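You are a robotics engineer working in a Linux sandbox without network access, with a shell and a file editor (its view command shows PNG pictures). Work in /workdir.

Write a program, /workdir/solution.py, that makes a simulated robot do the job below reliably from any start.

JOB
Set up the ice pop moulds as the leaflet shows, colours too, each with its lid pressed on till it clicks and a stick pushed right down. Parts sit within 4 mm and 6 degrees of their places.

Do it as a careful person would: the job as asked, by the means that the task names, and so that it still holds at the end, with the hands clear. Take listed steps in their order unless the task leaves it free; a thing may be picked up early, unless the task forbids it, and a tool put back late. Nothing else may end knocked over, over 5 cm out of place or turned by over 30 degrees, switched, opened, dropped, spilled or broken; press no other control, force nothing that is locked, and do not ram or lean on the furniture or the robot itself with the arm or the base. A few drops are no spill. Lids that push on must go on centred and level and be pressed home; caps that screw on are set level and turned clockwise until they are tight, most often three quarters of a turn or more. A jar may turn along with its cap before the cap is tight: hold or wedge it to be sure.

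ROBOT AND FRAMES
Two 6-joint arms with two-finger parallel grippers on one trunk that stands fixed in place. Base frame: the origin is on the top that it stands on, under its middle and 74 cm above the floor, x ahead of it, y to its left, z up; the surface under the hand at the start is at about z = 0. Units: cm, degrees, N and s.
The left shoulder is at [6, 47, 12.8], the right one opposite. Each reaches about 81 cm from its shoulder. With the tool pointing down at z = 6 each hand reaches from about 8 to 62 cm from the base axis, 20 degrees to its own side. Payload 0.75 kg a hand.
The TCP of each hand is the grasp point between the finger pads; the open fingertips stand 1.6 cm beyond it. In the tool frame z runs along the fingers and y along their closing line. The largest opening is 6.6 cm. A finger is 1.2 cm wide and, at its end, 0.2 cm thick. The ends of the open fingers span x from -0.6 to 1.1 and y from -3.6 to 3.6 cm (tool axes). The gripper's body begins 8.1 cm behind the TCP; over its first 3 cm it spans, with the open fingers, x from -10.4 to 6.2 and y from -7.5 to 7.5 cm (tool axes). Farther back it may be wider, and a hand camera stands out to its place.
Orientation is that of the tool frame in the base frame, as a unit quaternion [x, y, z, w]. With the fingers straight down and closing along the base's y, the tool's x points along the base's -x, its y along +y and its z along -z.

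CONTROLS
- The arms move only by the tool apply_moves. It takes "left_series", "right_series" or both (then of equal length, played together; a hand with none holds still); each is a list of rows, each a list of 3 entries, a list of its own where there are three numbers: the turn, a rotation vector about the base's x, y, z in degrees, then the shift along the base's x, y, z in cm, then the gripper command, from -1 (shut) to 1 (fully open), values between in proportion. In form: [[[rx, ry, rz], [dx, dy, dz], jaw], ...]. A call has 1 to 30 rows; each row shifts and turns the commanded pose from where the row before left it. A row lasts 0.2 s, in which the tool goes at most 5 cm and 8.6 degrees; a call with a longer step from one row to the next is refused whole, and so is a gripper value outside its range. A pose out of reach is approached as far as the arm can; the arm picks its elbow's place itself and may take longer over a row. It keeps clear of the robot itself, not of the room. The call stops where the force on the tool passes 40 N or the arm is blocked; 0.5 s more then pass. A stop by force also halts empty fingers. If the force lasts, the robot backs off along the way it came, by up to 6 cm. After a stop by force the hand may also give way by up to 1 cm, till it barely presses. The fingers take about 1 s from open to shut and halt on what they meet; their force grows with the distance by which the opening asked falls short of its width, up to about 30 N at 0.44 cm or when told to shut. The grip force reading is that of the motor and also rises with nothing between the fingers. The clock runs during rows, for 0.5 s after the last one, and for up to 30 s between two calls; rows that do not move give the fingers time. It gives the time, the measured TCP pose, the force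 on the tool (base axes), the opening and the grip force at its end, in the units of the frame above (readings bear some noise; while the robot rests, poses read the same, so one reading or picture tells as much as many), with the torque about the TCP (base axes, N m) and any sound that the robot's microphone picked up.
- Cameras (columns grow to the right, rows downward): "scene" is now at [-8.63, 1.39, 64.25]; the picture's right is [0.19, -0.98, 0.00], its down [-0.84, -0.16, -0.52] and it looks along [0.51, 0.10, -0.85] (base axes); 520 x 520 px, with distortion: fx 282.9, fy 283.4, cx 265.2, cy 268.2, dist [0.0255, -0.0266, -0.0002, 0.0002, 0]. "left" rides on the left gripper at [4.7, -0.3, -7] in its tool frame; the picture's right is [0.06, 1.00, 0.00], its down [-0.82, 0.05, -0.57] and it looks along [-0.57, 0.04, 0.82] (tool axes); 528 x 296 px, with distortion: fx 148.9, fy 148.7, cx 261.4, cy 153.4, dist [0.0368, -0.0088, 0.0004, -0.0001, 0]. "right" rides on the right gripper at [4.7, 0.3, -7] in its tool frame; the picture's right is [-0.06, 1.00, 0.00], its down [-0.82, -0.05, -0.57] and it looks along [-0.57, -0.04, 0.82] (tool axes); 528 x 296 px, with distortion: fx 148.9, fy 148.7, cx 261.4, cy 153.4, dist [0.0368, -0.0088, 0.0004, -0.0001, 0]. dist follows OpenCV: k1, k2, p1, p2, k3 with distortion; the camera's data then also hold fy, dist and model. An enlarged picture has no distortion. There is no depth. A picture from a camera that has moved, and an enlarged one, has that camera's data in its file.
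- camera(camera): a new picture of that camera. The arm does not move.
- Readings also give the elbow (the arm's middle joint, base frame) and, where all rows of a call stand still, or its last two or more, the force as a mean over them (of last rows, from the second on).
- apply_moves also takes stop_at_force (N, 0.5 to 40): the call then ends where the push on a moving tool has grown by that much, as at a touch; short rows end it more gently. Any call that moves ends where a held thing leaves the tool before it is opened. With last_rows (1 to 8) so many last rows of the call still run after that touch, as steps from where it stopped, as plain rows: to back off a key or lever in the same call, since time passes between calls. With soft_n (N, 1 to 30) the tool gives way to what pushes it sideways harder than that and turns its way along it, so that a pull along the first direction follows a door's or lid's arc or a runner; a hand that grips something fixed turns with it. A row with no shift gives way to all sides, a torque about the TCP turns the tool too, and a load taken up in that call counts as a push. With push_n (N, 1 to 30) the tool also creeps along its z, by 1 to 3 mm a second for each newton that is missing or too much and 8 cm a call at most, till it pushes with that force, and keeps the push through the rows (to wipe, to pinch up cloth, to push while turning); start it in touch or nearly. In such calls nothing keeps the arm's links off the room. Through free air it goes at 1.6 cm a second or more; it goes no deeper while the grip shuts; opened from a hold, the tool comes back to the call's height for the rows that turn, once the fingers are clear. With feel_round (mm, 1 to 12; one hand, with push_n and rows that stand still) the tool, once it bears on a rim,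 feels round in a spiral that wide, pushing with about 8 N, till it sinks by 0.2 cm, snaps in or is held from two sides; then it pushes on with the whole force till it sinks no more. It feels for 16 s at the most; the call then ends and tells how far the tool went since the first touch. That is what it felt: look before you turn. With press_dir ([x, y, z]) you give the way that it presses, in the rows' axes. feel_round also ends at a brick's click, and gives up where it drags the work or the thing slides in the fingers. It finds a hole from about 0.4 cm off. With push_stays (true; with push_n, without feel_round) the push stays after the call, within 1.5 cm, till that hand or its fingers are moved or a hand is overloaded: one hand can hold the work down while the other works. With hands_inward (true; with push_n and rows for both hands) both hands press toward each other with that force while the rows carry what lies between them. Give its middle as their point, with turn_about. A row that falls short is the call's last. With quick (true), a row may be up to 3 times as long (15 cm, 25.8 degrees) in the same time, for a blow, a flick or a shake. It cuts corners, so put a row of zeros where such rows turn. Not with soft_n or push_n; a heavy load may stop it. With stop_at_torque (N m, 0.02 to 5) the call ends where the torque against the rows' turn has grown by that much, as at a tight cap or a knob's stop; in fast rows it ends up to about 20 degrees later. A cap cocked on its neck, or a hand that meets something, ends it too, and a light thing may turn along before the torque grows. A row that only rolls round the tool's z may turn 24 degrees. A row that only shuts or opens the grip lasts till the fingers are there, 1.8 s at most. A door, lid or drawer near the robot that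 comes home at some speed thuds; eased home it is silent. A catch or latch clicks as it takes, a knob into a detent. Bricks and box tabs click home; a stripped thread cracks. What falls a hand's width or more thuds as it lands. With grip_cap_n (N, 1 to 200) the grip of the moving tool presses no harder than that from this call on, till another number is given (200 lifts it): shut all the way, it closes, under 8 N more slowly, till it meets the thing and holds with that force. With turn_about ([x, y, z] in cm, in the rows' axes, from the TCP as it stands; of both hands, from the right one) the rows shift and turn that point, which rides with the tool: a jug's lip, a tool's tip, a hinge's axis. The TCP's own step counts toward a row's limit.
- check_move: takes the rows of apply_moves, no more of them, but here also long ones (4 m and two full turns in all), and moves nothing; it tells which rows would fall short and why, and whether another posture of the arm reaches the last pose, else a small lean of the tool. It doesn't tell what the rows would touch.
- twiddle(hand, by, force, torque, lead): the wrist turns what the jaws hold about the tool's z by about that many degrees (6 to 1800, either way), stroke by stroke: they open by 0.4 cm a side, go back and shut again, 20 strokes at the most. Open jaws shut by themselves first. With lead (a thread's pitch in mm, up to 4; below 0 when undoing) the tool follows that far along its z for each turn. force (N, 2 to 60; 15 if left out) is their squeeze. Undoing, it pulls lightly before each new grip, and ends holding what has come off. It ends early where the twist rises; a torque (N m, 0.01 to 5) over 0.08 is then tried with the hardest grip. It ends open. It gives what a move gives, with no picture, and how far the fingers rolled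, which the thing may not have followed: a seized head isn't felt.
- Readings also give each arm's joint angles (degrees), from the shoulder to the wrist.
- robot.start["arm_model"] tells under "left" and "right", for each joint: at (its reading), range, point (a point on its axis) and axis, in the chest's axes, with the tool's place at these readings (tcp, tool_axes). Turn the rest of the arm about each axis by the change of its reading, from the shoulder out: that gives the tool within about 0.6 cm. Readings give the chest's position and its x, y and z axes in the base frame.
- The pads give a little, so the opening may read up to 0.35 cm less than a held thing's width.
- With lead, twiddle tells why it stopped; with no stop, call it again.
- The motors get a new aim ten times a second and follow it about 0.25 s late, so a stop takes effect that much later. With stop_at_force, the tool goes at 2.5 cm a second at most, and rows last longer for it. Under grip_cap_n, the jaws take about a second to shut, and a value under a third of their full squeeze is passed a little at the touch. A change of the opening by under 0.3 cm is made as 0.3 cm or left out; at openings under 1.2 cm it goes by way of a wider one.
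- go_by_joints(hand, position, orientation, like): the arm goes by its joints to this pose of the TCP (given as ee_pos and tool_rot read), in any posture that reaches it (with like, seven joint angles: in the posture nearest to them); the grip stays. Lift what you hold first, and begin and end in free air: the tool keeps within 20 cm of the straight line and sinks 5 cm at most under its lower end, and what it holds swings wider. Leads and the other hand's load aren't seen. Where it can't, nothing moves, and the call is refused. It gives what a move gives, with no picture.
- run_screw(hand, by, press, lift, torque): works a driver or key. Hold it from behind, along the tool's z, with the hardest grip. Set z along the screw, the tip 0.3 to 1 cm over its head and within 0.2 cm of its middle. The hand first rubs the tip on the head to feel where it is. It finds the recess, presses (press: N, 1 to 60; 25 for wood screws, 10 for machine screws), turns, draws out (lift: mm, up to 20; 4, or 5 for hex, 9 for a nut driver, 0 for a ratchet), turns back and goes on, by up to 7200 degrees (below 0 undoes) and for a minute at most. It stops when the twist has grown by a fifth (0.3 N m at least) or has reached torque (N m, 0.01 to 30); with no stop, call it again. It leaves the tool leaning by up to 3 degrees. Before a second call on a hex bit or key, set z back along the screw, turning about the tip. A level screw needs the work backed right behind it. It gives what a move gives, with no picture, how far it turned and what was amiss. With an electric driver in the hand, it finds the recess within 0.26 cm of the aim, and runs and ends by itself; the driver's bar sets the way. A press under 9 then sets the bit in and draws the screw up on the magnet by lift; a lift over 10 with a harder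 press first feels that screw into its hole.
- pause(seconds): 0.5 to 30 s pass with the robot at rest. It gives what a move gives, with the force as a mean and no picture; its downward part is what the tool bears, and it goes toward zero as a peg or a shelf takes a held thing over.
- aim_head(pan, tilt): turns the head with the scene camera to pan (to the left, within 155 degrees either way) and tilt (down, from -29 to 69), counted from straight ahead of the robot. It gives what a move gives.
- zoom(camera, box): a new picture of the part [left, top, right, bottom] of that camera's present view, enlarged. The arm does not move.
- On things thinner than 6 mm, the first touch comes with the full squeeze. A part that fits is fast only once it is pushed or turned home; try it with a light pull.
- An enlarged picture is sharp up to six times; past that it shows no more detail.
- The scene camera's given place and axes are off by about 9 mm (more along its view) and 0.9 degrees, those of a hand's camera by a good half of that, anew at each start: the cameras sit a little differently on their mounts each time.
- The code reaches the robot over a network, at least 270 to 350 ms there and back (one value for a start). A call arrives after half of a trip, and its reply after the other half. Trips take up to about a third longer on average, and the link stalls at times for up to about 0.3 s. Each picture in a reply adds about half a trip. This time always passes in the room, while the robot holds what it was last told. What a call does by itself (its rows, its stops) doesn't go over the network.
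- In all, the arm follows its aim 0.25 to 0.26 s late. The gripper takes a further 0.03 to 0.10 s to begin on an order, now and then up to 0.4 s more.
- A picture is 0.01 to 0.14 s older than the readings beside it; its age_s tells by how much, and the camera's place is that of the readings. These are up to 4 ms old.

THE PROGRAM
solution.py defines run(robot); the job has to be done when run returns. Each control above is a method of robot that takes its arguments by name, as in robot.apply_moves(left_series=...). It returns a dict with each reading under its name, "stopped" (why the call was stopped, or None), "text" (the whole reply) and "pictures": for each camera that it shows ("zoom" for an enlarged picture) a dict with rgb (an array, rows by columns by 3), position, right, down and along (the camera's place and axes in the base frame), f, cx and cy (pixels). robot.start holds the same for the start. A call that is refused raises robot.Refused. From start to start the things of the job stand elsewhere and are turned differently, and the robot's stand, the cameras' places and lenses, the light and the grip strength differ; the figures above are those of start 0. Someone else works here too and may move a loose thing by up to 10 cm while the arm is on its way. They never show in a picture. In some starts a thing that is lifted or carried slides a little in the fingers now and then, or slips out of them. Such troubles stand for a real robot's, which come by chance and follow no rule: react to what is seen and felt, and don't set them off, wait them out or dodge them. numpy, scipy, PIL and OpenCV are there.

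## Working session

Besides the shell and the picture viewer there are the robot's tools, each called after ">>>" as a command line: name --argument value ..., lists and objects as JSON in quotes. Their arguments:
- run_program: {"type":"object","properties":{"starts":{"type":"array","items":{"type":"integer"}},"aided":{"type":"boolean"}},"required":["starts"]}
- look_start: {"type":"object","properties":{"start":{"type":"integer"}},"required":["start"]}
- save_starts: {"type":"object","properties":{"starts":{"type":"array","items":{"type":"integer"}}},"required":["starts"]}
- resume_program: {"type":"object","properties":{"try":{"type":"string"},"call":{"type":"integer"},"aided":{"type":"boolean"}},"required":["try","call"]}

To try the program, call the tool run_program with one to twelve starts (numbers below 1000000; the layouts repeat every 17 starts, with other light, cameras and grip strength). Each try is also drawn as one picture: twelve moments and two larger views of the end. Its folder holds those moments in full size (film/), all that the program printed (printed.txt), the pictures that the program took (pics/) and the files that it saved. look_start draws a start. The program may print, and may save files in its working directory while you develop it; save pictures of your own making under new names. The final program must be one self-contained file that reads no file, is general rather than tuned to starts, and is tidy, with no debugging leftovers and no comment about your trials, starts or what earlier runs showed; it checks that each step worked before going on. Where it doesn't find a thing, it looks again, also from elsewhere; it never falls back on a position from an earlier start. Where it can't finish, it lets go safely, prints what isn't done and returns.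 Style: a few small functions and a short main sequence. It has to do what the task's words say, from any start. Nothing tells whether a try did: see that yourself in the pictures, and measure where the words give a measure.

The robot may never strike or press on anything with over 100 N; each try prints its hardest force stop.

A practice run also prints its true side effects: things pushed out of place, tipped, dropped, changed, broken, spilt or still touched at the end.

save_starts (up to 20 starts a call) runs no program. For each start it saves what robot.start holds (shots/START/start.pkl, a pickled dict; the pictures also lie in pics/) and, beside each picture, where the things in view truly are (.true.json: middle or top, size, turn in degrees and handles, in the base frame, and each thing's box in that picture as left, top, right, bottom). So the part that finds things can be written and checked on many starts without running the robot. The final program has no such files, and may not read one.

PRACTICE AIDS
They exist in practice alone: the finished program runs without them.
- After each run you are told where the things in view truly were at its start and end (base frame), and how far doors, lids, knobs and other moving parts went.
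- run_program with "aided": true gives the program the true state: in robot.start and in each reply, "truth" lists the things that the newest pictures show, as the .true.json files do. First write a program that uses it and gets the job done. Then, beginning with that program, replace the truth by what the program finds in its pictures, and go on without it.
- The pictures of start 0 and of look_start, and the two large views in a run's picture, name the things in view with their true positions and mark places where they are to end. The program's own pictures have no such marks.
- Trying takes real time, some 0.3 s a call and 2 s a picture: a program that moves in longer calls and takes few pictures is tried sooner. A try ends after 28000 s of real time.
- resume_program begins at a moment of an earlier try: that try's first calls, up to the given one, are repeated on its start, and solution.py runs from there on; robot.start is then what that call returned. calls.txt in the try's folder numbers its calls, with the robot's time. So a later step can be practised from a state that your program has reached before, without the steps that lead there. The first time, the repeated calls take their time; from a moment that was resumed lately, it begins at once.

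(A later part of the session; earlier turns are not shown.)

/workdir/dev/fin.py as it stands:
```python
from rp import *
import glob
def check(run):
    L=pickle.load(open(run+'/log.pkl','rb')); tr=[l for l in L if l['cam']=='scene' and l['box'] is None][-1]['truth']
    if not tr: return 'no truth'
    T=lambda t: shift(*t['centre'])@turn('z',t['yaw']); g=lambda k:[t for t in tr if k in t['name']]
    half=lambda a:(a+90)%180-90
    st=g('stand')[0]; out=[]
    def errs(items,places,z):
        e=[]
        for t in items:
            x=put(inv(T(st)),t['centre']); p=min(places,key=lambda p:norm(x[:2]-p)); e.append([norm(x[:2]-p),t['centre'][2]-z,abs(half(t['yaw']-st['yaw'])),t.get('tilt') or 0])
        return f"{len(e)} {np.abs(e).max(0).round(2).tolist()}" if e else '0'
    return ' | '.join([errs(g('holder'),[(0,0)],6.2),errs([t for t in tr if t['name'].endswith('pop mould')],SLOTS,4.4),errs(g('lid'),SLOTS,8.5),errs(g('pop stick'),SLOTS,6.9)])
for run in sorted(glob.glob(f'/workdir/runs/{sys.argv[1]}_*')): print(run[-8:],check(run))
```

>>> run_program --starts '[400,401,402,403,404,405,406,407,408,409,410,411]' --aided true

```text
start 400: the program ran to its end; ended at 1410 s after 753 calls; force stops 0; side effects: none; picture: runs/030_start400/film.png
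truly, at the start (base frame, cm): ice pop mould stand middle [22.7, 9.8, 3.1], turned -151.0 degrees; mould holder middle [56.9, 9.4, 1.2], turned -19.0 degrees; pink ice pop mould middle [26.1, 60.4, 3.6], turned 91.0 degrees; yellow ice pop mould middle [15.4, 27.8, 3.6], turned -100.0 degrees; green ice pop mould middle [23.7, 31.0, 3.6], turned -74.0 degrees; green ice pop mould middle [34.9, 28.0, 3.6], turned 129.0 degrees; pink ice pop mould middle [27.0, 42.7, 3.6], turned -62.0 degrees; yellow ice pop mould middle [42.9, 36.4, 3.6], turned -78.0 degrees; ice pop stick middle [55.4, -5.9, 6.3], turned -82.0 degrees; ice pop stick middle [56.1, -9.2, 6.3], turned -82.0 degrees; ice pop stick middle [56.6, -12.6, 6.3], turned -82.0 degrees; ice pop stick middle [56.9, -16.0, 6.3], turned -82.0 degrees; ice pop stick middle [57.6, -19.3, 6.3], turned -82.0 degrees; ice pop stick middle [58.1, -22.7, 6.3], turned -82.0 degrees; mould lid middle [14.2, -8.7, 1.1], turned -72.0 degrees; mould lid middle [28.9, -20.9, 1.1], turned -103.0 degrees
truly, at the end (base frame, cm): ice pop mould stand middle [22.7, 9.8, 3.1], turned -151.0 degrees; mould holder middle [22.8, 9.9, 6.2], turned -151.0 degrees; pink ice pop mould middle [30.3, 10.2, 4.4], turned 30.0 degrees; yellow ice pop mould middle [15.2, 9.6, 4.4], turned -151.0 degrees; green ice pop mould middle [27.0, 16.2, 4.4], turned -151.0 degrees; green ice pop mould middle [18.5, 3.6, 4.4], turned 29.0 degrees; pink ice pop mould middle [21.2, 12.9, 4.4], turned 29.0 degrees; yellow ice pop mould middle [24.5, 7.0, 4.4], turned 29.0 degrees; ice pop stick middle [18.5, 3.5, 6.9], turned 29.0 degrees; ice pop stick middle [24.5, 7.0, 6.9], turned 29.0 degrees; ice pop stick middle [15.2, 9.6, 6.9], turned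 29.0 degrees; ice pop stick middle [21.1, 12.9, 6.9], turned -151.0 degrees; mould lid middle [27.0, 16.2, 8.5], turned -151.0 degrees; mould lid middle [24.5, 7.0, 8.5], turned -151.0 degrees; mould lid middle [18.5, 3.6, 8.5], turned -151.0 degrees; mould lid middle [21.2, 12.9, 8.5], turned -151.0 degrees
c336 Trying again: the white lid does not go into its place.
c753 Done: six moulds stand in the holder with lids and sticks.

start 401: the program ran to its end; ended at 1127 s after 586 calls; force stops 0; side effects: none; picture: runs/030_start401/film.png
truly, at the start (base frame, cm): ice pop mould stand middle [20.7, 7.2, 3.1], turned 45.0 degrees; mould holder middle [48.8, 10.0, 1.2], turned -90.0 degrees; pink ice pop mould middle [27.5, 44.7, 3.6], turned -105.0 degrees; yellow ice pop mould middle [25.6, 25.6, 3.6], turned -88.0 degrees; green ice pop mould middle [19.7, 38.3, 3.6], turned -70.0 degrees; green ice pop mould middle [30.6, 36.5, 3.6], turned 2.0 degrees; pink ice pop mould middle [41.2, 49.7, 3.6], turned -64.0 degrees; yellow ice pop mould middle [33.0, 26.1, 3.6], turned -173.0 degrees; ice pop stick middle [42.2, -7.6, 6.3], turned -56.0 degrees; ice pop stick middle [44.2, -10.3, 6.3], turned -56.0 degrees; ice pop stick middle [46.1, -13.1, 6.3], turned -56.0 degrees; ice pop stick middle [47.8, -16.1, 6.3], turned -56.0 degrees; ice pop stick middle [49.9, -18.8, 6.3], turned -56.0 degrees; ice pop stick middle [51.8, -21.6, 6.3], turned -56.0 degrees; mould lid middle [19.3, -12.5, 1.1], turned -122.0 degrees; mould lid middle [27.3, -24.3, 1.1], turned -82.0 degrees
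truly, at the end (base frame, cm): ice pop mould stand middle [20.7, 7.2, 3.1], turned 45.0 degrees; mould holder middle [20.7, 7.2, 6.2], turned -135.0 degrees; pink ice pop mould middle [18.2, 9.7, 4.4], turned 45.0 degrees; yellow ice pop mould middle [23.0, 4.8, 4.4], turned -135.0 degrees; green ice pop mould middle [23.2, 14.3, 4.4], turned -135.0 degrees; green ice pop mould middle [18.1, 0.0, 4.4], turned 45.0 degrees; pink ice pop mould middle [27.8, 9.6, 4.4], turned -135.0 degrees; yellow ice pop mould middle [13.4, 4.8, 4.4], turned -135.0 degrees; ice pop stick middle [18.0, -0.1, 6.9], turned 45.0 degrees; ice pop stick middle [13.4, 4.7, 6.9], turned -135.0 degrees; ice pop stick middle [23.0, 4.8, 6.9], turned -135.0 degrees; ice pop stick middle [18.2, 9.7, 6.9], turned -136.0 degrees; ice pop stick middle [27.8, 9.6, 6.9], turned -135.0 degrees; mould lid middle [23.2, 14.3, 8.5], turned -136.0 degrees; mould lid middle [23.0, 4.8, 8.5], turned -135.0 degrees; mould lid middle [18.1, 0.0, 8.5], turned -135.0 degrees
c586 Done: six moulds stand in the holder with lids and sticks.

start 402: the program ran to its end; ended at 1188 s after 678 calls; force stops 0; side effects: none; picture: runs/030_start402/film.png
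truly, at the start (base frame, cm): ice pop mould stand middle [28.2, 1.4, 3.1], turned -155.0 degrees; mould holder middle [60.5, -9.0, 1.2], turned 156.0 degrees; pink ice pop mould middle [14.5, 36.0, 3.6], turned 141.0 degrees; yellow ice pop mould middle [14.2, 18.0, 3.6], turned -91.0 degrees; green ice pop mould middle [23.1, 32.8, 3.6], turned 155.0 degrees; green ice pop mould middle [25.2, 18.4, 3.6], turned -112.0 degrees; pink ice pop mould middle [31.5, 36.9, 3.6], turned 37.0 degrees; yellow ice pop mould middle [40.7, 22.2, 3.6], turned -101.0 degrees; ice pop stick middle [49.7, -25.7, 6.3], turned -94.0 degrees; ice pop stick middle [49.8, -29.1, 6.3], turned -94.0 degrees; ice pop stick middle [49.5, -32.5, 6.3], turned -94.0 degrees; ice pop stick middle [49.1, -35.9, 6.3], turned -94.0 degrees; ice pop stick middle [49.1, -39.3, 6.3], turned -94.0 degrees; ice pop stick middle [48.9, -42.7, 6.3], turned -94.0 degrees; mould lid middle [22.2, -27.7, 1.1], turned 17.0 degrees; mould lid middle [28.0, -38.1, 1.1], turned -94.0 degrees
truly, at the end (base frame, cm): ice pop mould stand middle [28.2, 1.4, 3.1], turned -155.0 degrees; mould holder middle [28.1, 1.4, 6.2], turned -155.0 degrees; pink ice pop mould middle [26.6, 4.5, 4.4], turned 27.0 degrees; yellow ice pop mould middle [20.5, 1.5, 4.4], turned 26.0 degrees; green ice pop mould middle [32.8, 7.3, 4.4], turned 25.0 degrees; green ice pop mould middle [23.4, -4.7, 4.4], turned -154.0 degrees; pink ice pop mould middle [35.7, 1.2, 4.4], turned 26.0 degrees; yellow ice pop mould middle [29.5, -1.7, 4.4], turned -154.0 degrees; ice pop stick middle [23.3, -4.7, 6.9], turned -154.0 degrees; ice pop stick middle [20.5, 1.4, 6.9], turned -154.0 degrees; ice pop stick middle [29.5, -1.7, 6.9],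 turned -154.0 degrees; ice pop stick middle [26.6, 4.4, 6.9], turned -153.0 degrees; ice pop stick middle [35.7, 1.1, 6.9], turned -153.0 degrees; mould lid middle [29.5, -1.7, 8.5], turned 26.0 degrees; mould lid middle [20.5, 1.5, 8.5], turned 26.0 degrees; mould lid middle [23.4, -4.7, 8.5], turned -154.0 degrees
c678 Done: six moulds stand in the holder with lids and sticks.

start 403: the program ran to its end; ended at 1411 s after 769 calls; force stops 0; side effects: none; picture: runs/030_start403/film.png
truly, at the start (base frame, cm): ice pop mould stand middle [18.5, 0.2, 3.1], turned -67.0 degrees; mould holder middle [41.7, 1.6, 1.2], turned -105.0 degrees; pink ice pop mould middle [30.1, 30.0, 3.6], turned 126.0 degrees; yellow ice pop mould middle [21.6, 23.7, 3.6], turned 150.0 degrees; green ice pop mould middle [36.1, 40.4, 3.6], turned 41.0 degrees; green ice pop mould middle [42.2, 30.3, 3.6], turned -48.0 degrees; pink ice pop mould middle [52.1, 32.9, 3.6], turned -31.0 degrees; yellow ice pop mould middle [34.7, 22.1, 3.6], turned 79.0 degrees; ice pop stick middle [50.6, -16.5, 6.3], turned -95.0 degrees; ice pop stick middle [50.6, -19.9, 6.3], turned -95.0 degrees; ice pop stick middle [50.3, -23.3, 6.3], turned -95.0 degrees; ice pop stick middle [49.7, -26.6, 6.3], turned -95.0 degrees; ice pop stick middle [49.7, -30.1, 6.3], turned -95.0 degrees; ice pop stick middle [49.3, -33.4, 6.3], turned -95.0 degrees; mould lid middle [21.6, -24.3, 1.1], turned -83.0 degrees; mould lid middle [28.5, -27.7, 1.1], turned -108.0 degrees
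truly, at the end (base frame, cm): ice pop mould stand middle [18.5, 0.1, 3.1], turned -67.0 degrees; mould holder middle [18.4, 0.1, 6.2], turned -67.0 degrees; pink ice pop mould middle [15.2, -1.3, 4.4], turned -67.0 degrees; yellow ice pop mould middle [18.0, -7.5, 4.4], turned -67.0 degrees; green ice pop mould middle [12.6, 5.2, 4.4], turned -67.0 degrees; green ice pop mould middle [24.1, -4.9, 4.4], turned 113.0 degrees; pink ice pop mould middle [18.8, 7.8, 4.4], turned -67.0 degrees; yellow ice pop mould middle [21.5, 1.4, 4.4], turned -67.0 degrees; ice pop stick middle [18.9, 7.9, 6.9], turned -67.0 degrees; ice pop stick middle [18.0, -7.6, 6.9], turned 113.0 degrees; ice pop stick middle [24.2, -5.0, 6.9], turned 112.0 degrees; ice pop stick middle [15.3, -1.4, 6.9], turned 114.0 degrees; ice pop stick middle [21.6, 1.3, 6.9], turned 113.0 degrees; ice pop stick middle [12.6, 5.2, 6.9], turned -67.0 degrees; mould lid middle [24.1, -4.9, 8.5], turned 112.0 degrees; mould lid middle [21.5, 1.4, 8.5], turned 113.0 degrees
c271 Trying again: the pink mould does not go into its place.
c769 Done: six moulds stand in the holder with lids and sticks.

start 404: the program ran to its end; ended at 1162 s after 624 calls; force stops 0; side effects: none; picture: runs/030_start404/film.png
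truly, at the start (base frame, cm): ice pop mould stand middle [21.3, 5.0, 3.1], turned -90.0 degrees; mould holder middle [45.1, -0.1, 1.2], turned 38.0 degrees; pink ice pop mould middle [0.1, 27.3, 3.6], turned 121.0 degrees; yellow ice pop mould middle [1.7, 13.9, 3.6], turned -11.0 degrees; green ice pop mould middle [7.0, 26.7, 3.6], turned -23.0 degrees; green ice pop mould middle [36.8, 17.0, 3.6], turned 129.0 degrees; pink ice pop mould middle [23.0, 38.9, 3.6], turned -156.0 degrees; yellow ice pop mould middle [23.9, 28.7, 3.6], turned 119.0 degrees; ice pop stick middle [42.8, -17.9, 6.3], turned -114.0 degrees; ice pop stick middle [41.6, -21.1, 6.3], turned -114.0 degrees; ice pop stick middle [40.2, -24.2, 6.3], turned -114.0 degrees; ice pop stick middle [38.6, -27.2, 6.3], turned -114.0 degrees; ice pop stick middle [37.4, -30.4, 6.3], turned -114.0 degrees; ice pop stick middle [36.0, -33.5, 6.3], turned -114.0 degrees; mould lid middle [5.7, -10.8, 1.1], turned 135.0 degrees; mould lid middle [23.1, -17.5, 1.1], turned -92.0 degrees
truly, at the end (base frame, cm): ice pop mould stand middle [21.3, 4.8, 3.1], turned -90.0 degrees; mould holder middle [21.2, 4.7, 6.2], turned 90.0 degrees; pink ice pop mould middle [24.5, 11.6, 4.4], turned 90.0 degrees; yellow ice pop mould middle [24.6, 4.6, 4.4], turned -90.0 degrees; green ice pop mould middle [17.8, 11.6, 4.4], turned 90.0 degrees; green ice pop mould middle [24.5, -2.2, 4.4], turned 90.0 degrees; pink ice pop mould middle [17.8, 4.6, 4.4], turned -90.0 degrees; yellow ice pop mould middle [17.8, -2.1, 4.4], turned 91.0 degrees; ice pop stick middle [17.9, -2.2, 6.9], turned -89.0 degrees; ice pop stick middle [24.5, -2.2, 6.9], turned -90.0 degrees; ice pop stick middle [17.9, 4.5, 6.9], turned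 -90.0 degrees; ice pop stick middle [24.7, 4.6, 6.9], turned -89.0 degrees; ice pop stick middle [17.8, 11.5, 6.9], turned -90.0 degrees; ice pop stick middle [24.6, 11.6, 6.9], turned -90.0 degrees; mould lid middle [24.5, 11.6, 8.5], turned 90.0 degrees; mould lid middle [24.6, 4.6, 8.5], turned 91.0 degrees
c624 Done: six moulds stand in the holder with lids and sticks.

start 405: the program ran to its end; ended at 1093 s after 568 calls; force stops 0; side effects: none; picture: runs/030_start405/film.png
truly, at the start (base frame, cm): ice pop mould stand middle [25.6, 2.5, 3.1], turned -52.0 degrees; mould holder middle [55.5, -1.3, 1.2], turned 10.0 degrees; pink ice pop mould middle [21.4, 35.0, 3.6], turned 107.0 degrees; yellow ice pop mould middle [25.6, 24.3, 3.6], turned -50.0 degrees; green ice pop mould middle [27.8, 32.5, 3.6], turned -96.0 degrees; green ice pop mould middle [41.6, 36.3, 3.6], turned -88.0 degrees; pink ice pop mould middle [36.5, 46.5, 3.6], turned -136.0 degrees; yellow ice pop mould middle [31.7, 22.7, 3.6], turned -92.0 degrees; ice pop stick middle [47.8, -18.4, 6.3], turned -108.0 degrees; ice pop stick middle [47.0, -21.7, 6.3], turned -108.0 degrees; ice pop stick middle [46.0, -25.0, 6.3], turned -108.0 degrees; ice pop stick middle [44.7, -28.2, 6.3], turned -108.0 degrees; ice pop stick middle [43.9, -31.5, 6.3], turned -108.0 degrees; ice pop stick middle [42.9, -34.7, 6.3], turned -108.0 degrees; mould lid middle [28.0, -17.6, 1.1], turned 102.0 degrees; mould lid middle [21.7, -27.0, 1.1], turned -55.0 degrees
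truly, at the end (base frame, cm): ice pop mould stand middle [25.5, 2.3, 3.1], turned -51.0 degrees; mould holder middle [25.5, 2.2, 6.2], turned 129.0 degrees; pink ice pop mould middle [22.8, 0.1, 4.4], turned -53.0 degrees; yellow ice pop mould middle [28.2, 4.3, 4.4], turned 129.0 degrees; green ice pop mould middle [18.6, 5.4, 4.4], turned -53.0 degrees; green ice pop mould middle [32.4, -1.0, 4.4], turned 127.0 degrees; pink ice pop mould middle [24.0, 9.6, 4.4], turned 128.0 degrees; yellow ice pop mould middle [27.0, -5.3, 4.4], turned 129.0 degrees; ice pop stick middle [27.0, -5.3, 6.9], turned 128.0 degrees; ice pop stick middle [22.8, 0.2, 6.9], turned 128.0 degrees; ice pop stick middle [32.4, -1.0, 6.9], turned -51.0 degrees; ice pop stick middle [18.6, 5.4, 6.9], turned -52.0 degrees; ice pop stick middle [28.2, 4.2, 6.9], turned -51.0 degrees; ice pop stick middle [24.0, 9.6, 6.9], turned -52.0 degrees; mould lid middle [28.2, 4.3, 8.5], turned 129.0 degrees; mould lid middle [22.8, 0.1, 8.5], turned 127.0 degrees
c568 Done: six moulds stand in the holder with lids and sticks.

start 406: the program ran to its end; ended at 1179 s after 687 calls; force stops 0; side effects: none; picture: runs/030_start406/film.png
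truly, at the start (base frame, cm): ice pop mould stand middle [23.0, 13.3, 3.1], turned -174.0 degrees; mould holder middle [48.5, 13.3, 1.2], turned -85.0 degrees; pink ice pop mould middle [23.3, 50.1, 3.6], turned -123.0 degrees; yellow ice pop mould middle [23.5, 27.8, 3.6], turned -62.0 degrees; green ice pop mould middle [24.2, 35.2, 3.6], turned 73.0 degrees; green ice pop mould middle [37.5, 41.0, 3.6], turned -24.0 degrees; pink ice pop mould middle [29.1, 53.5, 3.6], turned -82.0 degrees; yellow ice pop mould middle [39.7, 31.3, 3.6], turned 84.0 degrees; ice pop stick middle [46.8, -4.0, 6.3], turned -86.0 degrees; ice pop stick middle [47.3, -7.4, 6.3], turned -86.0 degrees; ice pop stick middle [47.5, -10.8, 6.3], turned -86.0 degrees; ice pop stick middle [47.5, -14.2, 6.3], turned -86.0 degrees; ice pop stick middle [47.9, -17.6, 6.3], turned -86.0 degrees; ice pop stick middle [48.2, -21.0, 6.3], turned -86.0 degrees; mould lid middle [24.1, -3.5, 1.1], turned 167.0 degrees; mould lid middle [39.9, -18.6, 1.1], turned -75.0 degrees
truly, at the end (base frame, cm): ice pop mould stand middle [23.0, 13.3, 3.1], turned -174.0 degrees; mould holder middle [23.0, 13.4, 6.2], turned -174.0 degrees; pink ice pop mould middle [22.7, 16.8, 4.4], turned -175.0 degrees; yellow ice pop mould middle [23.4, 9.9, 4.4], turned 6.0 degrees; green ice pop mould middle [29.4, 17.4, 4.4], turned 6.0 degrees; green ice pop mould middle [16.6, 9.2, 4.4], turned -174.0 degrees; pink ice pop mould middle [30.2, 10.6, 4.4], turned -174.0 degrees; yellow ice pop mould middle [15.8, 16.0, 4.4], turned 6.0 degrees; ice pop stick middle [29.4, 17.4, 6.9], turned 6.0 degrees; ice pop stick middle [22.6, 16.8, 6.9], turned 5.0 degrees; ice pop stick middle [15.8, 16.0, 6.9], turned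 6.0 degrees; ice pop stick middle [30.2, 10.6, 6.9], turned 6.0 degrees; ice pop stick middle [16.6, 9.2, 6.9], turned 6.0 degrees; ice pop stick middle [23.5, 10.0, 6.9], turned 6.0 degrees; mould lid middle [29.4, 17.4, 8.5], turned 6.0 degrees; mould lid middle [23.4, 9.9, 8.5], turned 6.0 degrees
c422 Trying again: the fingers did not get hold of the wood stick.
c687 Done: six moulds stand in the holder with lids and sticks.

start 407: the program ran to its end; ended at 1667 s after 814 calls; force stops 0; side effects: none; picture: runs/030_start407/film.png
truly, at the start (base frame, cm): ice pop mould stand middle [23.3, -2.7, 3.1], turned -6.0 degrees; mould holder middle [55.5, -20.7, 1.2], turned -60.0 degrees; pink ice pop mould middle [20.3, 17.7, 3.6], turned 163.0 degrees; yellow ice pop mould middle [33.2, 9.0, 3.6], turned -20.0 degrees; green ice pop mould middle [29.9, 14.9, 3.6], turned 163.0 degrees; green ice pop mould middle [43.1, 10.0, 3.6], turned 88.0 degrees; pink ice pop mould middle [31.2, 23.2, 3.6], turned 8.0 degrees; yellow ice pop mould middle [36.8, -14.2, 3.6], turned -3.0 degrees; ice pop stick middle [49.9, -38.6, 6.3], turned -81.0 degrees; ice pop stick middle [50.7, -41.9, 6.3], turned -81.0 degrees; ice pop stick middle [51.2, -45.3, 6.3], turned -81.0 degrees; ice pop stick middle [51.5, -48.7, 6.3], turned -81.0 degrees; ice pop stick middle [52.3, -52.0, 6.3], turned -81.0 degrees; ice pop stick middle [52.9, -55.3, 6.3], turned -81.0 degrees; mould lid middle [35.7, -28.0, 1.1], turned -108.0 degrees; mould lid middle [29.8, -46.3, 1.1], turned -62.0 degrees
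truly, at the end (base frame, cm): ice pop mould stand middle [23.3, -2.7, 3.1], turned -6.0 degrees; mould holder middle [23.3, -2.7, 6.2], turned -6.0 degrees; pink ice pop mould middle [16.9, 1.3, 4.4], turned 173.0 degrees; yellow ice pop mould middle [23.6, 0.6, 4.4], turned -6.0 degrees; green ice pop mould middle [16.0, -5.4, 4.4], turned 174.0 degrees; green ice pop mould middle [30.5, -0.1, 4.4], turned 175.0 degrees; pink ice pop mould middle [23.0, -6.2, 4.4], turned 174.0 degrees; yellow ice pop mould middle [29.5, -6.9, 4.4], turned 173.0 degrees; ice pop stick middle [16.0, -5.3, 6.9], turned -6.0 degrees; ice pop stick middle [23.0, -6.2, 6.9], turned 174.0 degrees; ice pop stick middle [29.5, -6.9, 6.9], turned -6.0 degrees; ice pop stick middle [16.9, 1.2, 6.9], turned -7.0 degrees; ice pop stick middle [23.7, 0.6, 6.9], turned 174.0 degrees; mould lid middle [30.5, -0.1, 8.5], turned -5.0 degrees; mould lid middle [29.5, -6.9, 8.5], turned -6.0 degrees; mould lid middle [16.0, -5.4, 8.5], turned -6.0 degrees
c738 Trying again: the wood stick has slipped out of the fingers.
c814 Done: six moulds stand in the holder with lids and sticks.

start 408: the program ran to its end; ended at 1208 s after 636 calls; force stops 0; side effects: none; picture: runs/030_start408/film.png
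truly, at the start (base frame, cm): ice pop mould stand middle [25.3, 9.3, 3.1], turned -88.0 degrees; mould holder middle [44.2, 13.5, 1.2], turned -98.0 degrees; pink ice pop mould middle [26.5, 52.2, 3.6], turned -77.0 degrees; yellow ice pop mould middle [10.5, 16.1, 3.6], turned 154.0 degrees; green ice pop mould middle [13.6, 24.5, 3.6], turned 94.0 degrees; green ice pop mould middle [20.3, 39.3, 3.6], turned -44.0 degrees; pink ice pop mould middle [46.8, 34.3, 3.6], turned 71.0 degrees; yellow ice pop mould middle [24.6, 26.2, 3.6], turned 37.0 degrees; ice pop stick middle [39.1, -15.6, 6.3], turned -67.0 degrees; ice pop stick middle [40.7, -18.6, 6.3], turned -67.0 degrees; ice pop stick middle [42.0, -21.7, 6.3], turned -67.0 degrees; ice pop stick middle [43.1, -25.0, 6.3], turned -67.0 degrees; ice pop stick middle [44.7, -28.0, 6.3], turned -67.0 degrees; ice pop stick middle [46.0, -31.1, 6.3], turned -67.0 degrees; mould lid middle [17.6, -9.1, 1.1], turned 109.0 degrees; mould lid middle [12.7, -17.8, 1.1], turned -112.0 degrees
truly, at the end (base frame, cm): ice pop mould stand middle [25.3, 9.3, 3.1], turned -88.0 degrees; mould holder middle [25.3, 9.3, 6.2], turned 93.0 degrees; pink ice pop mould middle [21.9, 9.1, 4.4], turned -88.0 degrees; yellow ice pop mould middle [28.8, 9.5, 4.4], turned 92.0 degrees; green ice pop mould middle [28.9, 2.6, 4.4], turned -87.0 degrees; green ice pop mould middle [21.5, 15.9, 4.4], turned 92.0 degrees; pink ice pop mould middle [28.3, 16.3, 4.4], turned -87.0 degrees; yellow ice pop mould middle [22.2, 2.4, 4.4], turned -87.0 degrees; ice pop stick middle [22.1, 2.3, 6.9], turned -87.0 degrees; ice pop stick middle [29.0, 2.6, 6.9], turned -87.0 degrees; ice pop stick middle [21.9, 9.1, 6.9], turned -88.0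 degrees; ice pop stick middle [28.8, 9.4, 6.9], turned -85.0 degrees; ice pop stick middle [21.6, 15.9, 6.9], turned -88.0 degrees; ice pop stick middle [28.3, 16.3, 6.9], turned 93.0 degrees; mould lid middle [28.3, 16.3, 8.5], turned -87.0 degrees; mould lid middle [21.9, 9.1, 8.5], turned -88.0 degrees
c636 Done: six moulds stand in the holder with lids and sticks.

start 409: the program ran to its end; ended at 1156 s after 628 calls; force stops 0; side effects: none; picture: runs/030_start409/film.png
truly, at the start (base frame, cm): ice pop mould stand middle [28.8, 9.2, 3.1], turned 78.0 degrees; mould holder middle [49.9, 0.1, 1.2], turned -89.0 degrees; pink ice pop mould middle [23.1, 36.5, 3.6], turned -106.0 degrees; yellow ice pop mould middle [22.6, 26.2, 3.6], turned -103.0 degrees; green ice pop mould middle [30.2, 36.5, 3.6], turned 157.0 degrees; green ice pop mould middle [43.3, 40.7, 3.6], turned -17.0 degrees; pink ice pop mould middle [22.2, 50.0, 3.6], turned 172.0 degrees; yellow ice pop mould middle [40.6, 30.0, 3.6], turned -1.0 degrees; ice pop stick middle [49.6, -17.5, 6.3], turned -84.0 degrees; ice pop stick middle [50.2, -20.9, 6.3], turned -84.0 degrees; ice pop stick middle [50.6, -24.3, 6.3], turned -84.0 degrees; ice pop stick middle [50.7, -27.7, 6.3], turned -84.0 degrees; ice pop stick middle [51.3, -31.0, 6.3], turned -84.0 degrees; ice pop stick middle [51.6, -34.4, 6.3], turned -84.0 degrees; mould lid middle [26.4, -9.2, 1.1], turned -85.0 degrees; mould lid middle [18.0, -18.4, 1.1], turned -118.0 degrees
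truly, at the end (base frame, cm): ice pop mould stand middle [28.8, 9.2, 3.1], turned 78.0 degrees; mould holder middle [28.8, 9.2, 6.2], turned -102.0 degrees; pink ice pop mould middle [33.5, 15.2, 4.4], turned -102.0 degrees; yellow ice pop mould middle [23.9, 3.1, 4.4], turned -102.0 degrees; green ice pop mould middle [30.6, 1.9, 4.4], turned 78.0 degrees; green ice pop mould middle [26.9, 16.6, 4.4], turned -103.0 degrees; pink ice pop mould middle [25.5, 10.0, 4.4], turned 78.0 degrees; yellow ice pop mould middle [32.2, 8.5, 4.4], turned 78.0 degrees; ice pop stick middle [23.9, 3.0, 6.9], turned -103.0 degrees; ice pop stick middle [30.6, 1.8, 6.9], turned -102.0 degrees; ice pop stick middle [25.5, 9.9, 6.9], turned -101.0 degrees; ice pop stick middle [32.2, 8.5, 6.9], turned -102.0 degrees; ice pop stick middle [26.8, 16.6, 6.9], turned -102.0 degrees; ice pop stick middle [33.4, 15.3, 6.9], turned -102.0 degrees; mould lid middle [33.5, 15.2, 8.5], turned -102.0 degrees; mould lid middle [30.6, 1.9, 8.5], turned -102.0 degrees
c248 Trying again: the fingers did not get hold of the white lid.
c628 Done: six moulds stand in the holder with lids and sticks.

start 410: the program ran to its end; ended at 1416 s after 763 calls; force stops 0; side effects: none; picture: runs/030_start410/film.png
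truly, at the start (base frame, cm): ice pop mould stand middle [16.1, 11.8, 3.1], turned 89.0 degrees; mould holder middle [53.9, -2.5, 1.2], turned -180.0 degrees; pink ice pop mould middle [23.9, 29.4, 3.6], turned 79.0 degrees; yellow ice pop mould middle [28.2, 15.8, 3.6], turned -91.0 degrees; green ice pop mould middle [42.9, 28.0, 3.6], turned 32.0 degrees; green ice pop mould middle [29.8, 33.1, 3.6], turned -20.0 degrees; pink ice pop mould middle [31.2, 43.4, 3.6], turned -57.0 degrees; yellow ice pop mould middle [39.3, 11.9, 3.6], turned -115.0 degrees; ice pop stick middle [45.3, -18.1, 6.3], turned -59.0 degrees; ice pop stick middle [47.2, -20.9, 6.3], turned -59.0 degrees; ice pop stick middle [48.9, -23.9, 6.3], turned -59.0 degrees; ice pop stick middle [50.5, -26.9, 6.3], turned -59.0 degrees; ice pop stick middle [52.4, -29.7, 6.3], turned -59.0 degrees; ice pop stick middle [54.1, -32.7, 6.3], turned -59.0 degrees; mould lid middle [21.5, -6.3, 1.1], turned 115.0 degrees; mould lid middle [26.4, -22.8, 1.1], turned 70.0 degrees
truly, at the end (base frame, cm): ice pop mould stand middle [16.0, 11.4, 3.1], turned 89.0 degrees; mould holder middle [16.0, 11.3, 6.2], turned -91.0 degrees; pink ice pop mould middle [12.7, 11.4, 4.4], turned 89.0 degrees; yellow ice pop mould middle [12.5, 4.5, 4.4], turned 89.0 degrees; green ice pop mould middle [19.3, 4.5, 4.4], turned -91.0 degrees; green ice pop mould middle [12.9, 18.3, 4.4], turned -91.0 degrees; pink ice pop mould middle [19.6, 18.2, 4.4], turned 89.0 degrees; yellow ice pop mould middle [19.5, 11.3, 4.4], turned -91.0 degrees; ice pop stick middle [19.2, 4.4, 6.9], turned 89.0 degrees; ice pop stick middle [12.5, 4.5, 6.9], turned 88.0 degrees; ice pop stick middle [12.9, 18.3, 6.9], turned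 90.0 degrees; ice pop stick middle [19.6, 18.2, 6.9], turned 89.0 degrees; ice pop stick middle [12.6, 11.3, 6.9], turned -92.0 degrees; ice pop stick middle [19.5, 11.2, 6.9], turned -90.0 degrees; mould lid middle [12.9, 18.3, 8.5], turned 89.0 degrees; mould lid middle [19.3, 4.5, 8.5], turned 89.0 degrees
c571 Trying again: the fingers did not get hold of the wood stick.
c605 Trying again: the fingers did not get hold of the wood stick.
c763 Done: six moulds stand in the holder with lids and sticks.

start 411: the program ran to its end; ended at 1072 s after 592 calls; force stops 0; side effects: none; picture: runs/030_start411/film.png
truly, at the start (base frame, cm): ice pop mould stand middle [21.3, 5.0, 3.1], turned -90.0 degrees; mould holder middle [40.7, 3.8, 1.2], turned -104.0 degrees; pink ice pop mould middle [19.5, 37.7, 3.6], turned -80.0 degrees; yellow ice pop mould middle [6.3, 23.2, 3.6], turned 95.0 degrees; green ice pop mould middle [22.4, 28.9, 3.6], turned -99.0 degrees; green ice pop mould middle [27.7, 35.9, 3.6], turned 55.0 degrees; pink ice pop mould middle [29.5, 47.0, 3.6], turned -9.0 degrees; yellow ice pop mould middle [32.4, 22.7, 3.6], turned 117.0 degrees; ice pop stick middle [37.3, -16.5, 6.3], turned -100.0 degrees; ice pop stick middle [36.9, -19.9, 6.3], turned -100.0 degrees; ice pop stick middle [36.3, -23.2, 6.3], turned -100.0 degrees; ice pop stick middle [35.4, -26.5, 6.3], turned -100.0 degrees; ice pop stick middle [35.1, -29.9, 6.3], turned -100.0 degrees; ice pop stick middle [34.5, -33.3, 6.3], turned -100.0 degrees; mould lid middle [9.3, -10.7, 1.1], turned -121.0 degrees; mould lid middle [10.9, -21.1, 1.1], turned -100.0 degrees
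truly, at the end (base frame, cm): ice pop mould stand middle [21.3, 5.0, 3.1], turned -90.0 degrees; mould holder middle [21.3, 5.0, 6.2], turned -90.0 degrees; pink ice pop mould middle [17.8, 5.0, 4.4], turned 89.0 degrees; yellow ice pop mould middle [17.7, -1.9, 4.4], turned 90.0 degrees; green ice pop mould middle [24.7, -1.8, 4.4], turned -90.0 degrees; green ice pop mould middle [18.0, 11.8, 4.4], turned 90.0 degrees; pink ice pop mould middle [24.6, 11.9, 4.4], turned 90.0 degrees; yellow ice pop mould middle [24.6, 5.0, 4.4], turned -90.0 degrees; ice pop stick middle [17.7, -2.0, 6.9], turned -90.0 degrees; ice pop stick middle [24.6, -1.9, 6.9], turned -89.0 degrees; ice pop stick middle [17.7, 4.9, 6.9], turned -91.0 degrees; ice pop stick middle [24.6, 5.0, 6.9], turned -89.0 degrees; ice pop stick middle [18.0, 11.8, 6.9], turned -90.0 degrees; ice pop stick middle [24.6, 11.8, 6.9], turned -90.0 degrees; mould lid middle [24.6, 11.9, 8.5], turned -90.0 degrees; mould lid middle [17.8, 5.0, 8.5], turned -91.0 degrees
c262 Trying again: the fingers did not get hold of the white lid.
c592 Done: six moulds stand in the holder with lids and sticks.
```

```bash
cd /workdir/dev; python3 fin.py 030; grep -c FAILED ../runs/030_*/dbg.txt
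```

```text
start400 1 [0.14, 0.0, 0.0, 0.0] | 6 [0.23, 0.0, 1.0, 0.0] | 5 [0.23, 0.0, 2.0, 0.0] | 3 [0.23, 0.0, 0.0, 1.0]
start401 1 [0.0, 0.0, 0.0, 0.0] | 6 [0.2, 0.0, 0.0, 0.0] | 2 [0.15, 0.0, 1.0, 0.0] | 6 [0.31, 0.0, 1.0, 2.0]
start402 1 [0.1, 0.0, 0.0, 0.0] | 6 [0.16, 0.0, 2.0, 0.0] | 3 [0.16, 0.0, 1.0, 0.0] | 5 [0.23, 0.0, 2.0, 1.0]
start403 1 [0.1, 0.0, 0.0, 0.0] | 6 [0.21, 0.0, 0.0, 0.0] | 2 [0.2, 0.0, 1.0, 0.0] | 6 [0.22, 0.0, 1.0, 1.0]
start404 1 [0.14, 0.0, 0.0, 0.0] | 6 [0.28, 0.0, 1.0, 0.0] | 2 [0.22, 0.0, 1.0, 0.0] | 6 [0.3, 0.0, 1.0, 1.0]
start405 1 [0.1, 0.0, 0.0, 0.0] | 6 [0.22, 0.0, 2.0, 0.0] | 2 [0.15, 0.0, 2.0, 0.0] | 6 [0.25, 0.0, 1.0, 1.0]
start406 1 [0.1, 0.0, 0.0, 0.0] | 6 [0.13, 0.0, 1.0, 0.0] | 2 [0.05, 0.0, 0.0, 0.0] | 6 [0.17, 0.0, 1.0, 2.0]
start407 1 [0.0, 0.0, 0.0, 0.0] | 6 [0.23, 0.0, 1.0, 0.0] | 5 [0.23, 0.0, 1.0, 0.0] | 3 [0.2, 0.0, 1.0, 2.0]
start408 1 [0.0, 0.0, 1.0, 0.0] | 6 [0.18, 0.0, 1.0, 0.0] | 2 [0.18, 0.0, 1.0, 0.0] | 6 [0.18, 0.0, 3.0, 2.0]
start409 1 [0.0, 0.0, 0.0, 0.0] | 6 [0.22, 0.0, 1.0, 0.0] | 2 [0.13, 0.0, 0.0, 0.0] | 6 [0.3, 0.0, 1.0, 1.0]
start410 1 [0.1, 0.0, 0.0, 0.0] | 6 [0.19, 0.0, 0.0, 0.0] | 2 [0.19, 0.0, 0.0, 0.0] | 6 [0.19, 0.0, 1.0, 2.0]
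start411 1 [0.0, 0.0, 0.0, 0.0] | 6 [0.22, 0.0, 1.0, 0.0] | 2 [0.14, 0.0, 1.0, 0.0] | 6 [0.28, 0.0, 1.0, 2.0]
../runs/030_start400/dbg.txt:1
../runs/030_start401/dbg.txt:0
../runs/030_start402/dbg.txt:0
../runs/030_start403/dbg.txt:0
../runs/030_start404/dbg.txt:0
../runs/030_start405/dbg.txt:0
../runs/030_start406/dbg.txt:4
../runs/030_start407/dbg.txt:0
../runs/030_start408/dbg.txt:0
../runs/030_start409/dbg.txt:1
../runs/030_start410/dbg.txt:1
../runs/030_start411/dbg.txt:1
```

```bash
cd /workdir; f=runs/030_start400/dbg.txt; n=$(grep -n "Trying" $f | head -1 | cut -d: -f1); sed -n "$((n-75)),$((n+3))p" $f | cut -c1-170
```

```text
   fit#48 c230 mouldx1 ok 0.99 n 218 tries 1 [-0.08  0.07 -0.05  3.06 -0.19 -0.39]
   fit#49 c232 standx7 ok 0.95 n 296 tries 1 [ 0.    0.01 -0.03  0.04  0.12 -0.06]
   fit#50 c234 standx7 ok 0.93 n 258 tries 1 [-0.02  0.03 -0.02  0.08  0.16  0.01]
   over [ 0.08  0.1   4.93  0.66 -0.06  0.19]
   down 3.0999999999999996 True [ 0.05 -0.09  3.37 -0.38  0.09  0.35] [-0.5 -0.2  2.1]
   down 2.3 True [-0.03  0.    2.33 -0.29  0.31  0.02] [ 0.  -0.8  1.4]
   down 0.3 True [-0.08  0.12  0.31  0.13 -0.05 -0.39] [ 0.3 -0.4  1.6]
   home [-0.07  0.16 -0.07  0.36 -0.11 -0.48]
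   fit#51 c243 standx7 ok 0.89 n 214 tries 1 [-0.05  0.12  0.11  0.28  0.17  0.09]
   fit#52 c243 mouldx1 ok 0.99 n 142 tries 1 [-0.12  0.11 -0.12 -0.4  -0.12  0.58]
   inspect True [-0.12  0.11 -0.12 -0.4  -0.12  0.58]
CARRY white lid c 243 t 464.0
plan white lid left 0.04 1.3 0.04 green mould
   fit#53 c245 lidx1 ok 1.00 n 248 tries 1 [-0.04  0.04  0.11  0.01  0.    0.06]
   fit#54 c247 lidx1 ok 1.00 n 276 tries 1 [ 0.02 -0.01  0.    0.01  0.01 -0.  ]
   width 1.29 [-0.8  2.8  3. ] [ 0.15 -0.11  0.22  0.25  0.07  0.13]
   fit#55 c254 standx8 ok 0.89 n 216 tries 1 [-0.04 -0.05 -0.01 -0.   -0.02  0.35]
   fit#56 c254 lidx1 ok 0.99 n 123 tries 1 [ 0.18  0.02 -0.03 -0.12 -0.39  0.12]
   fit#57 c256 standx8 ok 0.90 n 225 tries 1 [-0.01  0.    0.02  0.04 -0.01 -0.01]
   fit#58 c256 lidx1 ok 0.99 n 121 tries 1 [ 0.    0.02  0.01 -0.12 -0.11  0.13]
   over [-0.1   0.02  0.91  0.31 -0.04 -0.15]
   press 8 [ 0.15 -0.07  0.01 -0.49  0.07  0.26] [-0.2  0.5  8.7] 
   press 14 [ 0.16 -0.26 -0.04 -1.07  0.13  0.17] [-1.3  0.8 15.2] 
   !! c 262  snap
   press 20 [ 0.2  -0.24 -0.08 -1.22  0.05  0.07] [-2.6  4.3 20.8] snap
   fit#59 c266 standx9 ok 0.72 n 302 tries 1 [-0.18 -0.13 -0.05  0.53 -0.28  1.23]
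   fit#60 c266 lidx1 ok 1.00 n 160 tries 1 [ 0.18  0.13  0.   -0.07 -0.03 -1.39]
   inspect True [ 0.18  0.13  0.   -0.07 -0.03 -1.39]
CARRY white lid c 266 t 505.9
plan white lid left 0.64 1.3 0.64 pink mould
   fit#61 c268 lidx1 ok 1.00 n 200 tries 1 [ 0.01  0.04  0.12 -0.02  0.   -0.  ]
   fit#62 c270 lidx1 ok 0.99 n 287 tries 1 [ 0.   -0.06 -0.07 -0.05  0.03 -0.  ]
   width 1.29 [-1.2  2.5  2.2] [ 0.03 -0.11  0.09  0.16  0.2   0.61]
   fit#63 c280 standx9 ok 0.73 n 230 tries 1 [-0.06  0.01 -0.1   0.35  0.09 -0.5 ]
   fit#64 c280 lidx1 ok 0.99 n 118 tries 1 [ 0.15  0.02 -0.05 -0.1  -0.89  0.12]
   fit#65 c282 standx9 ok 0.77 n 215 tries 1 [ 0.01 -0.01  0.    0.32  0.02 -0.06]
   fit#66 c282 lidx1 ok 0.99 n 124 tries 1 [ 0.    0.02 -0.01 -0.07 -0.1   0.14]
   over [ 0.11  0.06  0.88  0.28 -0.05  0.03]
   !! c 286 stopped in row 4 (left hand): the force on the tool changed by as much as was asked; the commanded pose now li None
   press 8 [ 0.   -0.43  0.76 -1.26  0.19  0.54] [0.9 0.9 8.4] 
   fit#67 c291 standx9 ok 0.72 n 216 tries 11 [-0.07 -0.12 -0.    0.37  0.01 -0.62]
   fit#68 c291 lidx1 ok 0.99 n 122 tries 1 [ 0.    0.02  0.   -0.04 -0.08  0.19]
   fit#69 c293 standx9 ok 0.71 n 194 tries 1 [ 0.   -0.02 -0.06  0.21 -0.01 -0.01]
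   fit#70 c293 lidx1 ok 0.99 n 126 tries 1 [ 0.    0.02  0.   -0.1  -0.04  0.21]
   over [-0.05 -0.02  1.19 -0.37 -0.09  0.01]
   !! c 295 stopped in row 6 (left hand): the force on the tool changed by as much as was asked; the commanded pose now li None
   press 8 [-0.15 -0.21  0.83 -0.55  0.46  0.17] [ 1.7  0.3 12.5] 
   fit#71 c300 standx9 ok 0.69 n 210 tries 11 [-0.01  0.02  0.    0.19  0.   -0.07]
   fit#72 c300 lidx1 ok 0.99 n 117 tries 1 [ 0.    0.02  0.   -0.08 -0.01  0.16]
   fit#73 c302 standx9 ok 0.73 n 200 tries 1 [ 0.04 -0.02 -0.02  0.1  -0.06  0.09]
   fit#74 c302 lidx1 ok 0.99 n 122 tries 1 [ 0.    0.02 -0.   -0.09 -0.01  0.12]
   over [ 0.07  0.08  1.07 -0.3  -0.11  0.02]
   !! c 304 stopped in row 5 (left hand): the force on the tool changed by as much as was asked; the commanded pose now li None
   press 8 [-0.05 -0.33  0.86 -1.4   0.1   0.32] [ 0.5 -0.4  8.5] 
   fit#75 c309 standx9 ok 0.71 n 213 tries 1 [-0.   -0.03  0.07  0.23 -0.08 -0.2 ]
   fit#76 c309 lidx1 ok 0.98 n 124 tries 1 [-0.    0.02  0.   -0.1  -0.04  0.18]
   fit#77 c311 standx9 ok 0.70 n 204 tries 11 [-0.03  0.   -0.07  0.06 -0.08  0.03]
   fit#78 c311 lidx1 ok 0.99 n 124 tries 1 [ 0.    0.02 -0.   -0.12 -0.    0.17]
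   over [-0.03  0.08  0.92 -0.28  0.09 -0.04]
   !! c 313 stopped in row 5 (left hand): the force on the tool changed by as much as was asked; the commanded pose now li None
   press 8 [-0.13 -0.27  0.89 -1.32  0.15  0.13] [0.9 0.2 9.5] 
   fit#79 c318 standx9 ok 0.72 n 223 tries 1 [ 0.04  0.05  0.03  0.06 -0.06 -0.05]
   fit#80 c318 lidx1 ok 0.99 n 120 tries 1 [ 0.    0.02  0.   -0.09  0.04  0.19]
   fit#81 c320 standx9 ok 0.71 n 197 tries 1 [-0.03 -0.05  0.   -0.04 -0.08 -0.03]
   fit#82 c320 lidx1 ok 0.99 n 127 tries 1 [-0.    0.02  0.   -0.1  -0.08  0.13]
   over [ 0.    0.09  1.    0.19 -0.1  -0.22]
   !! c 324 stopped in row 5 (left hand): the force on the tool changed by as much as was asked; the commanded pose now li None
   press 8 [-0.11 -0.39  0.84 -1.2   0.42  0.  ] [ 1.9 -0.5  9.1] 
   fit#83 c329 standx9 ok 0.75 n 238 tries 1 [ 0.04  0.03  0.02  0.08 -0.08  0.03]
   fit#84 c329 lidx1 ok 0.99 n 119 tries 1 [ 0.    0.02 -0.   -0.11 -0.03  0.12]
   fit#85 c331 standx9 ok 0.74 n 207 tries 1 [-0.04 -0.   -0.04  0.08 -0.11 -0.2 ]
   fit#86 c331 lidx1 ok 0.98 n 123 tries 1 [-0.    0.02  0.02 -0.09 -0.08  0.25]
   over [ 0.   -0.05  1.03  0.3  -0.14 -0.03]
   !! c 333 stopped in row 3 (left hand): the force on the tool changed by as much as was asked; the commanded pose now li None
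   press 8 [-0.17 -0.35  0.86 -0.82  0.44  0.29] [ 0.9 -0.6 10.4] 
Trying again: the white lid does not go into its place.
   fit#87 c341 lidx1 ok 0.99 n 217 tries 1 [-0.01  0.03 -0.01 -0.    0.03  0.12]
   !! c 343 stopped in row 5 (left hand): the force on the tool changed by as much as was asked; the commanded pose now li None
   group blue holder [ 0.21 -0.03  0.02  0.    0.03  0.54]
```

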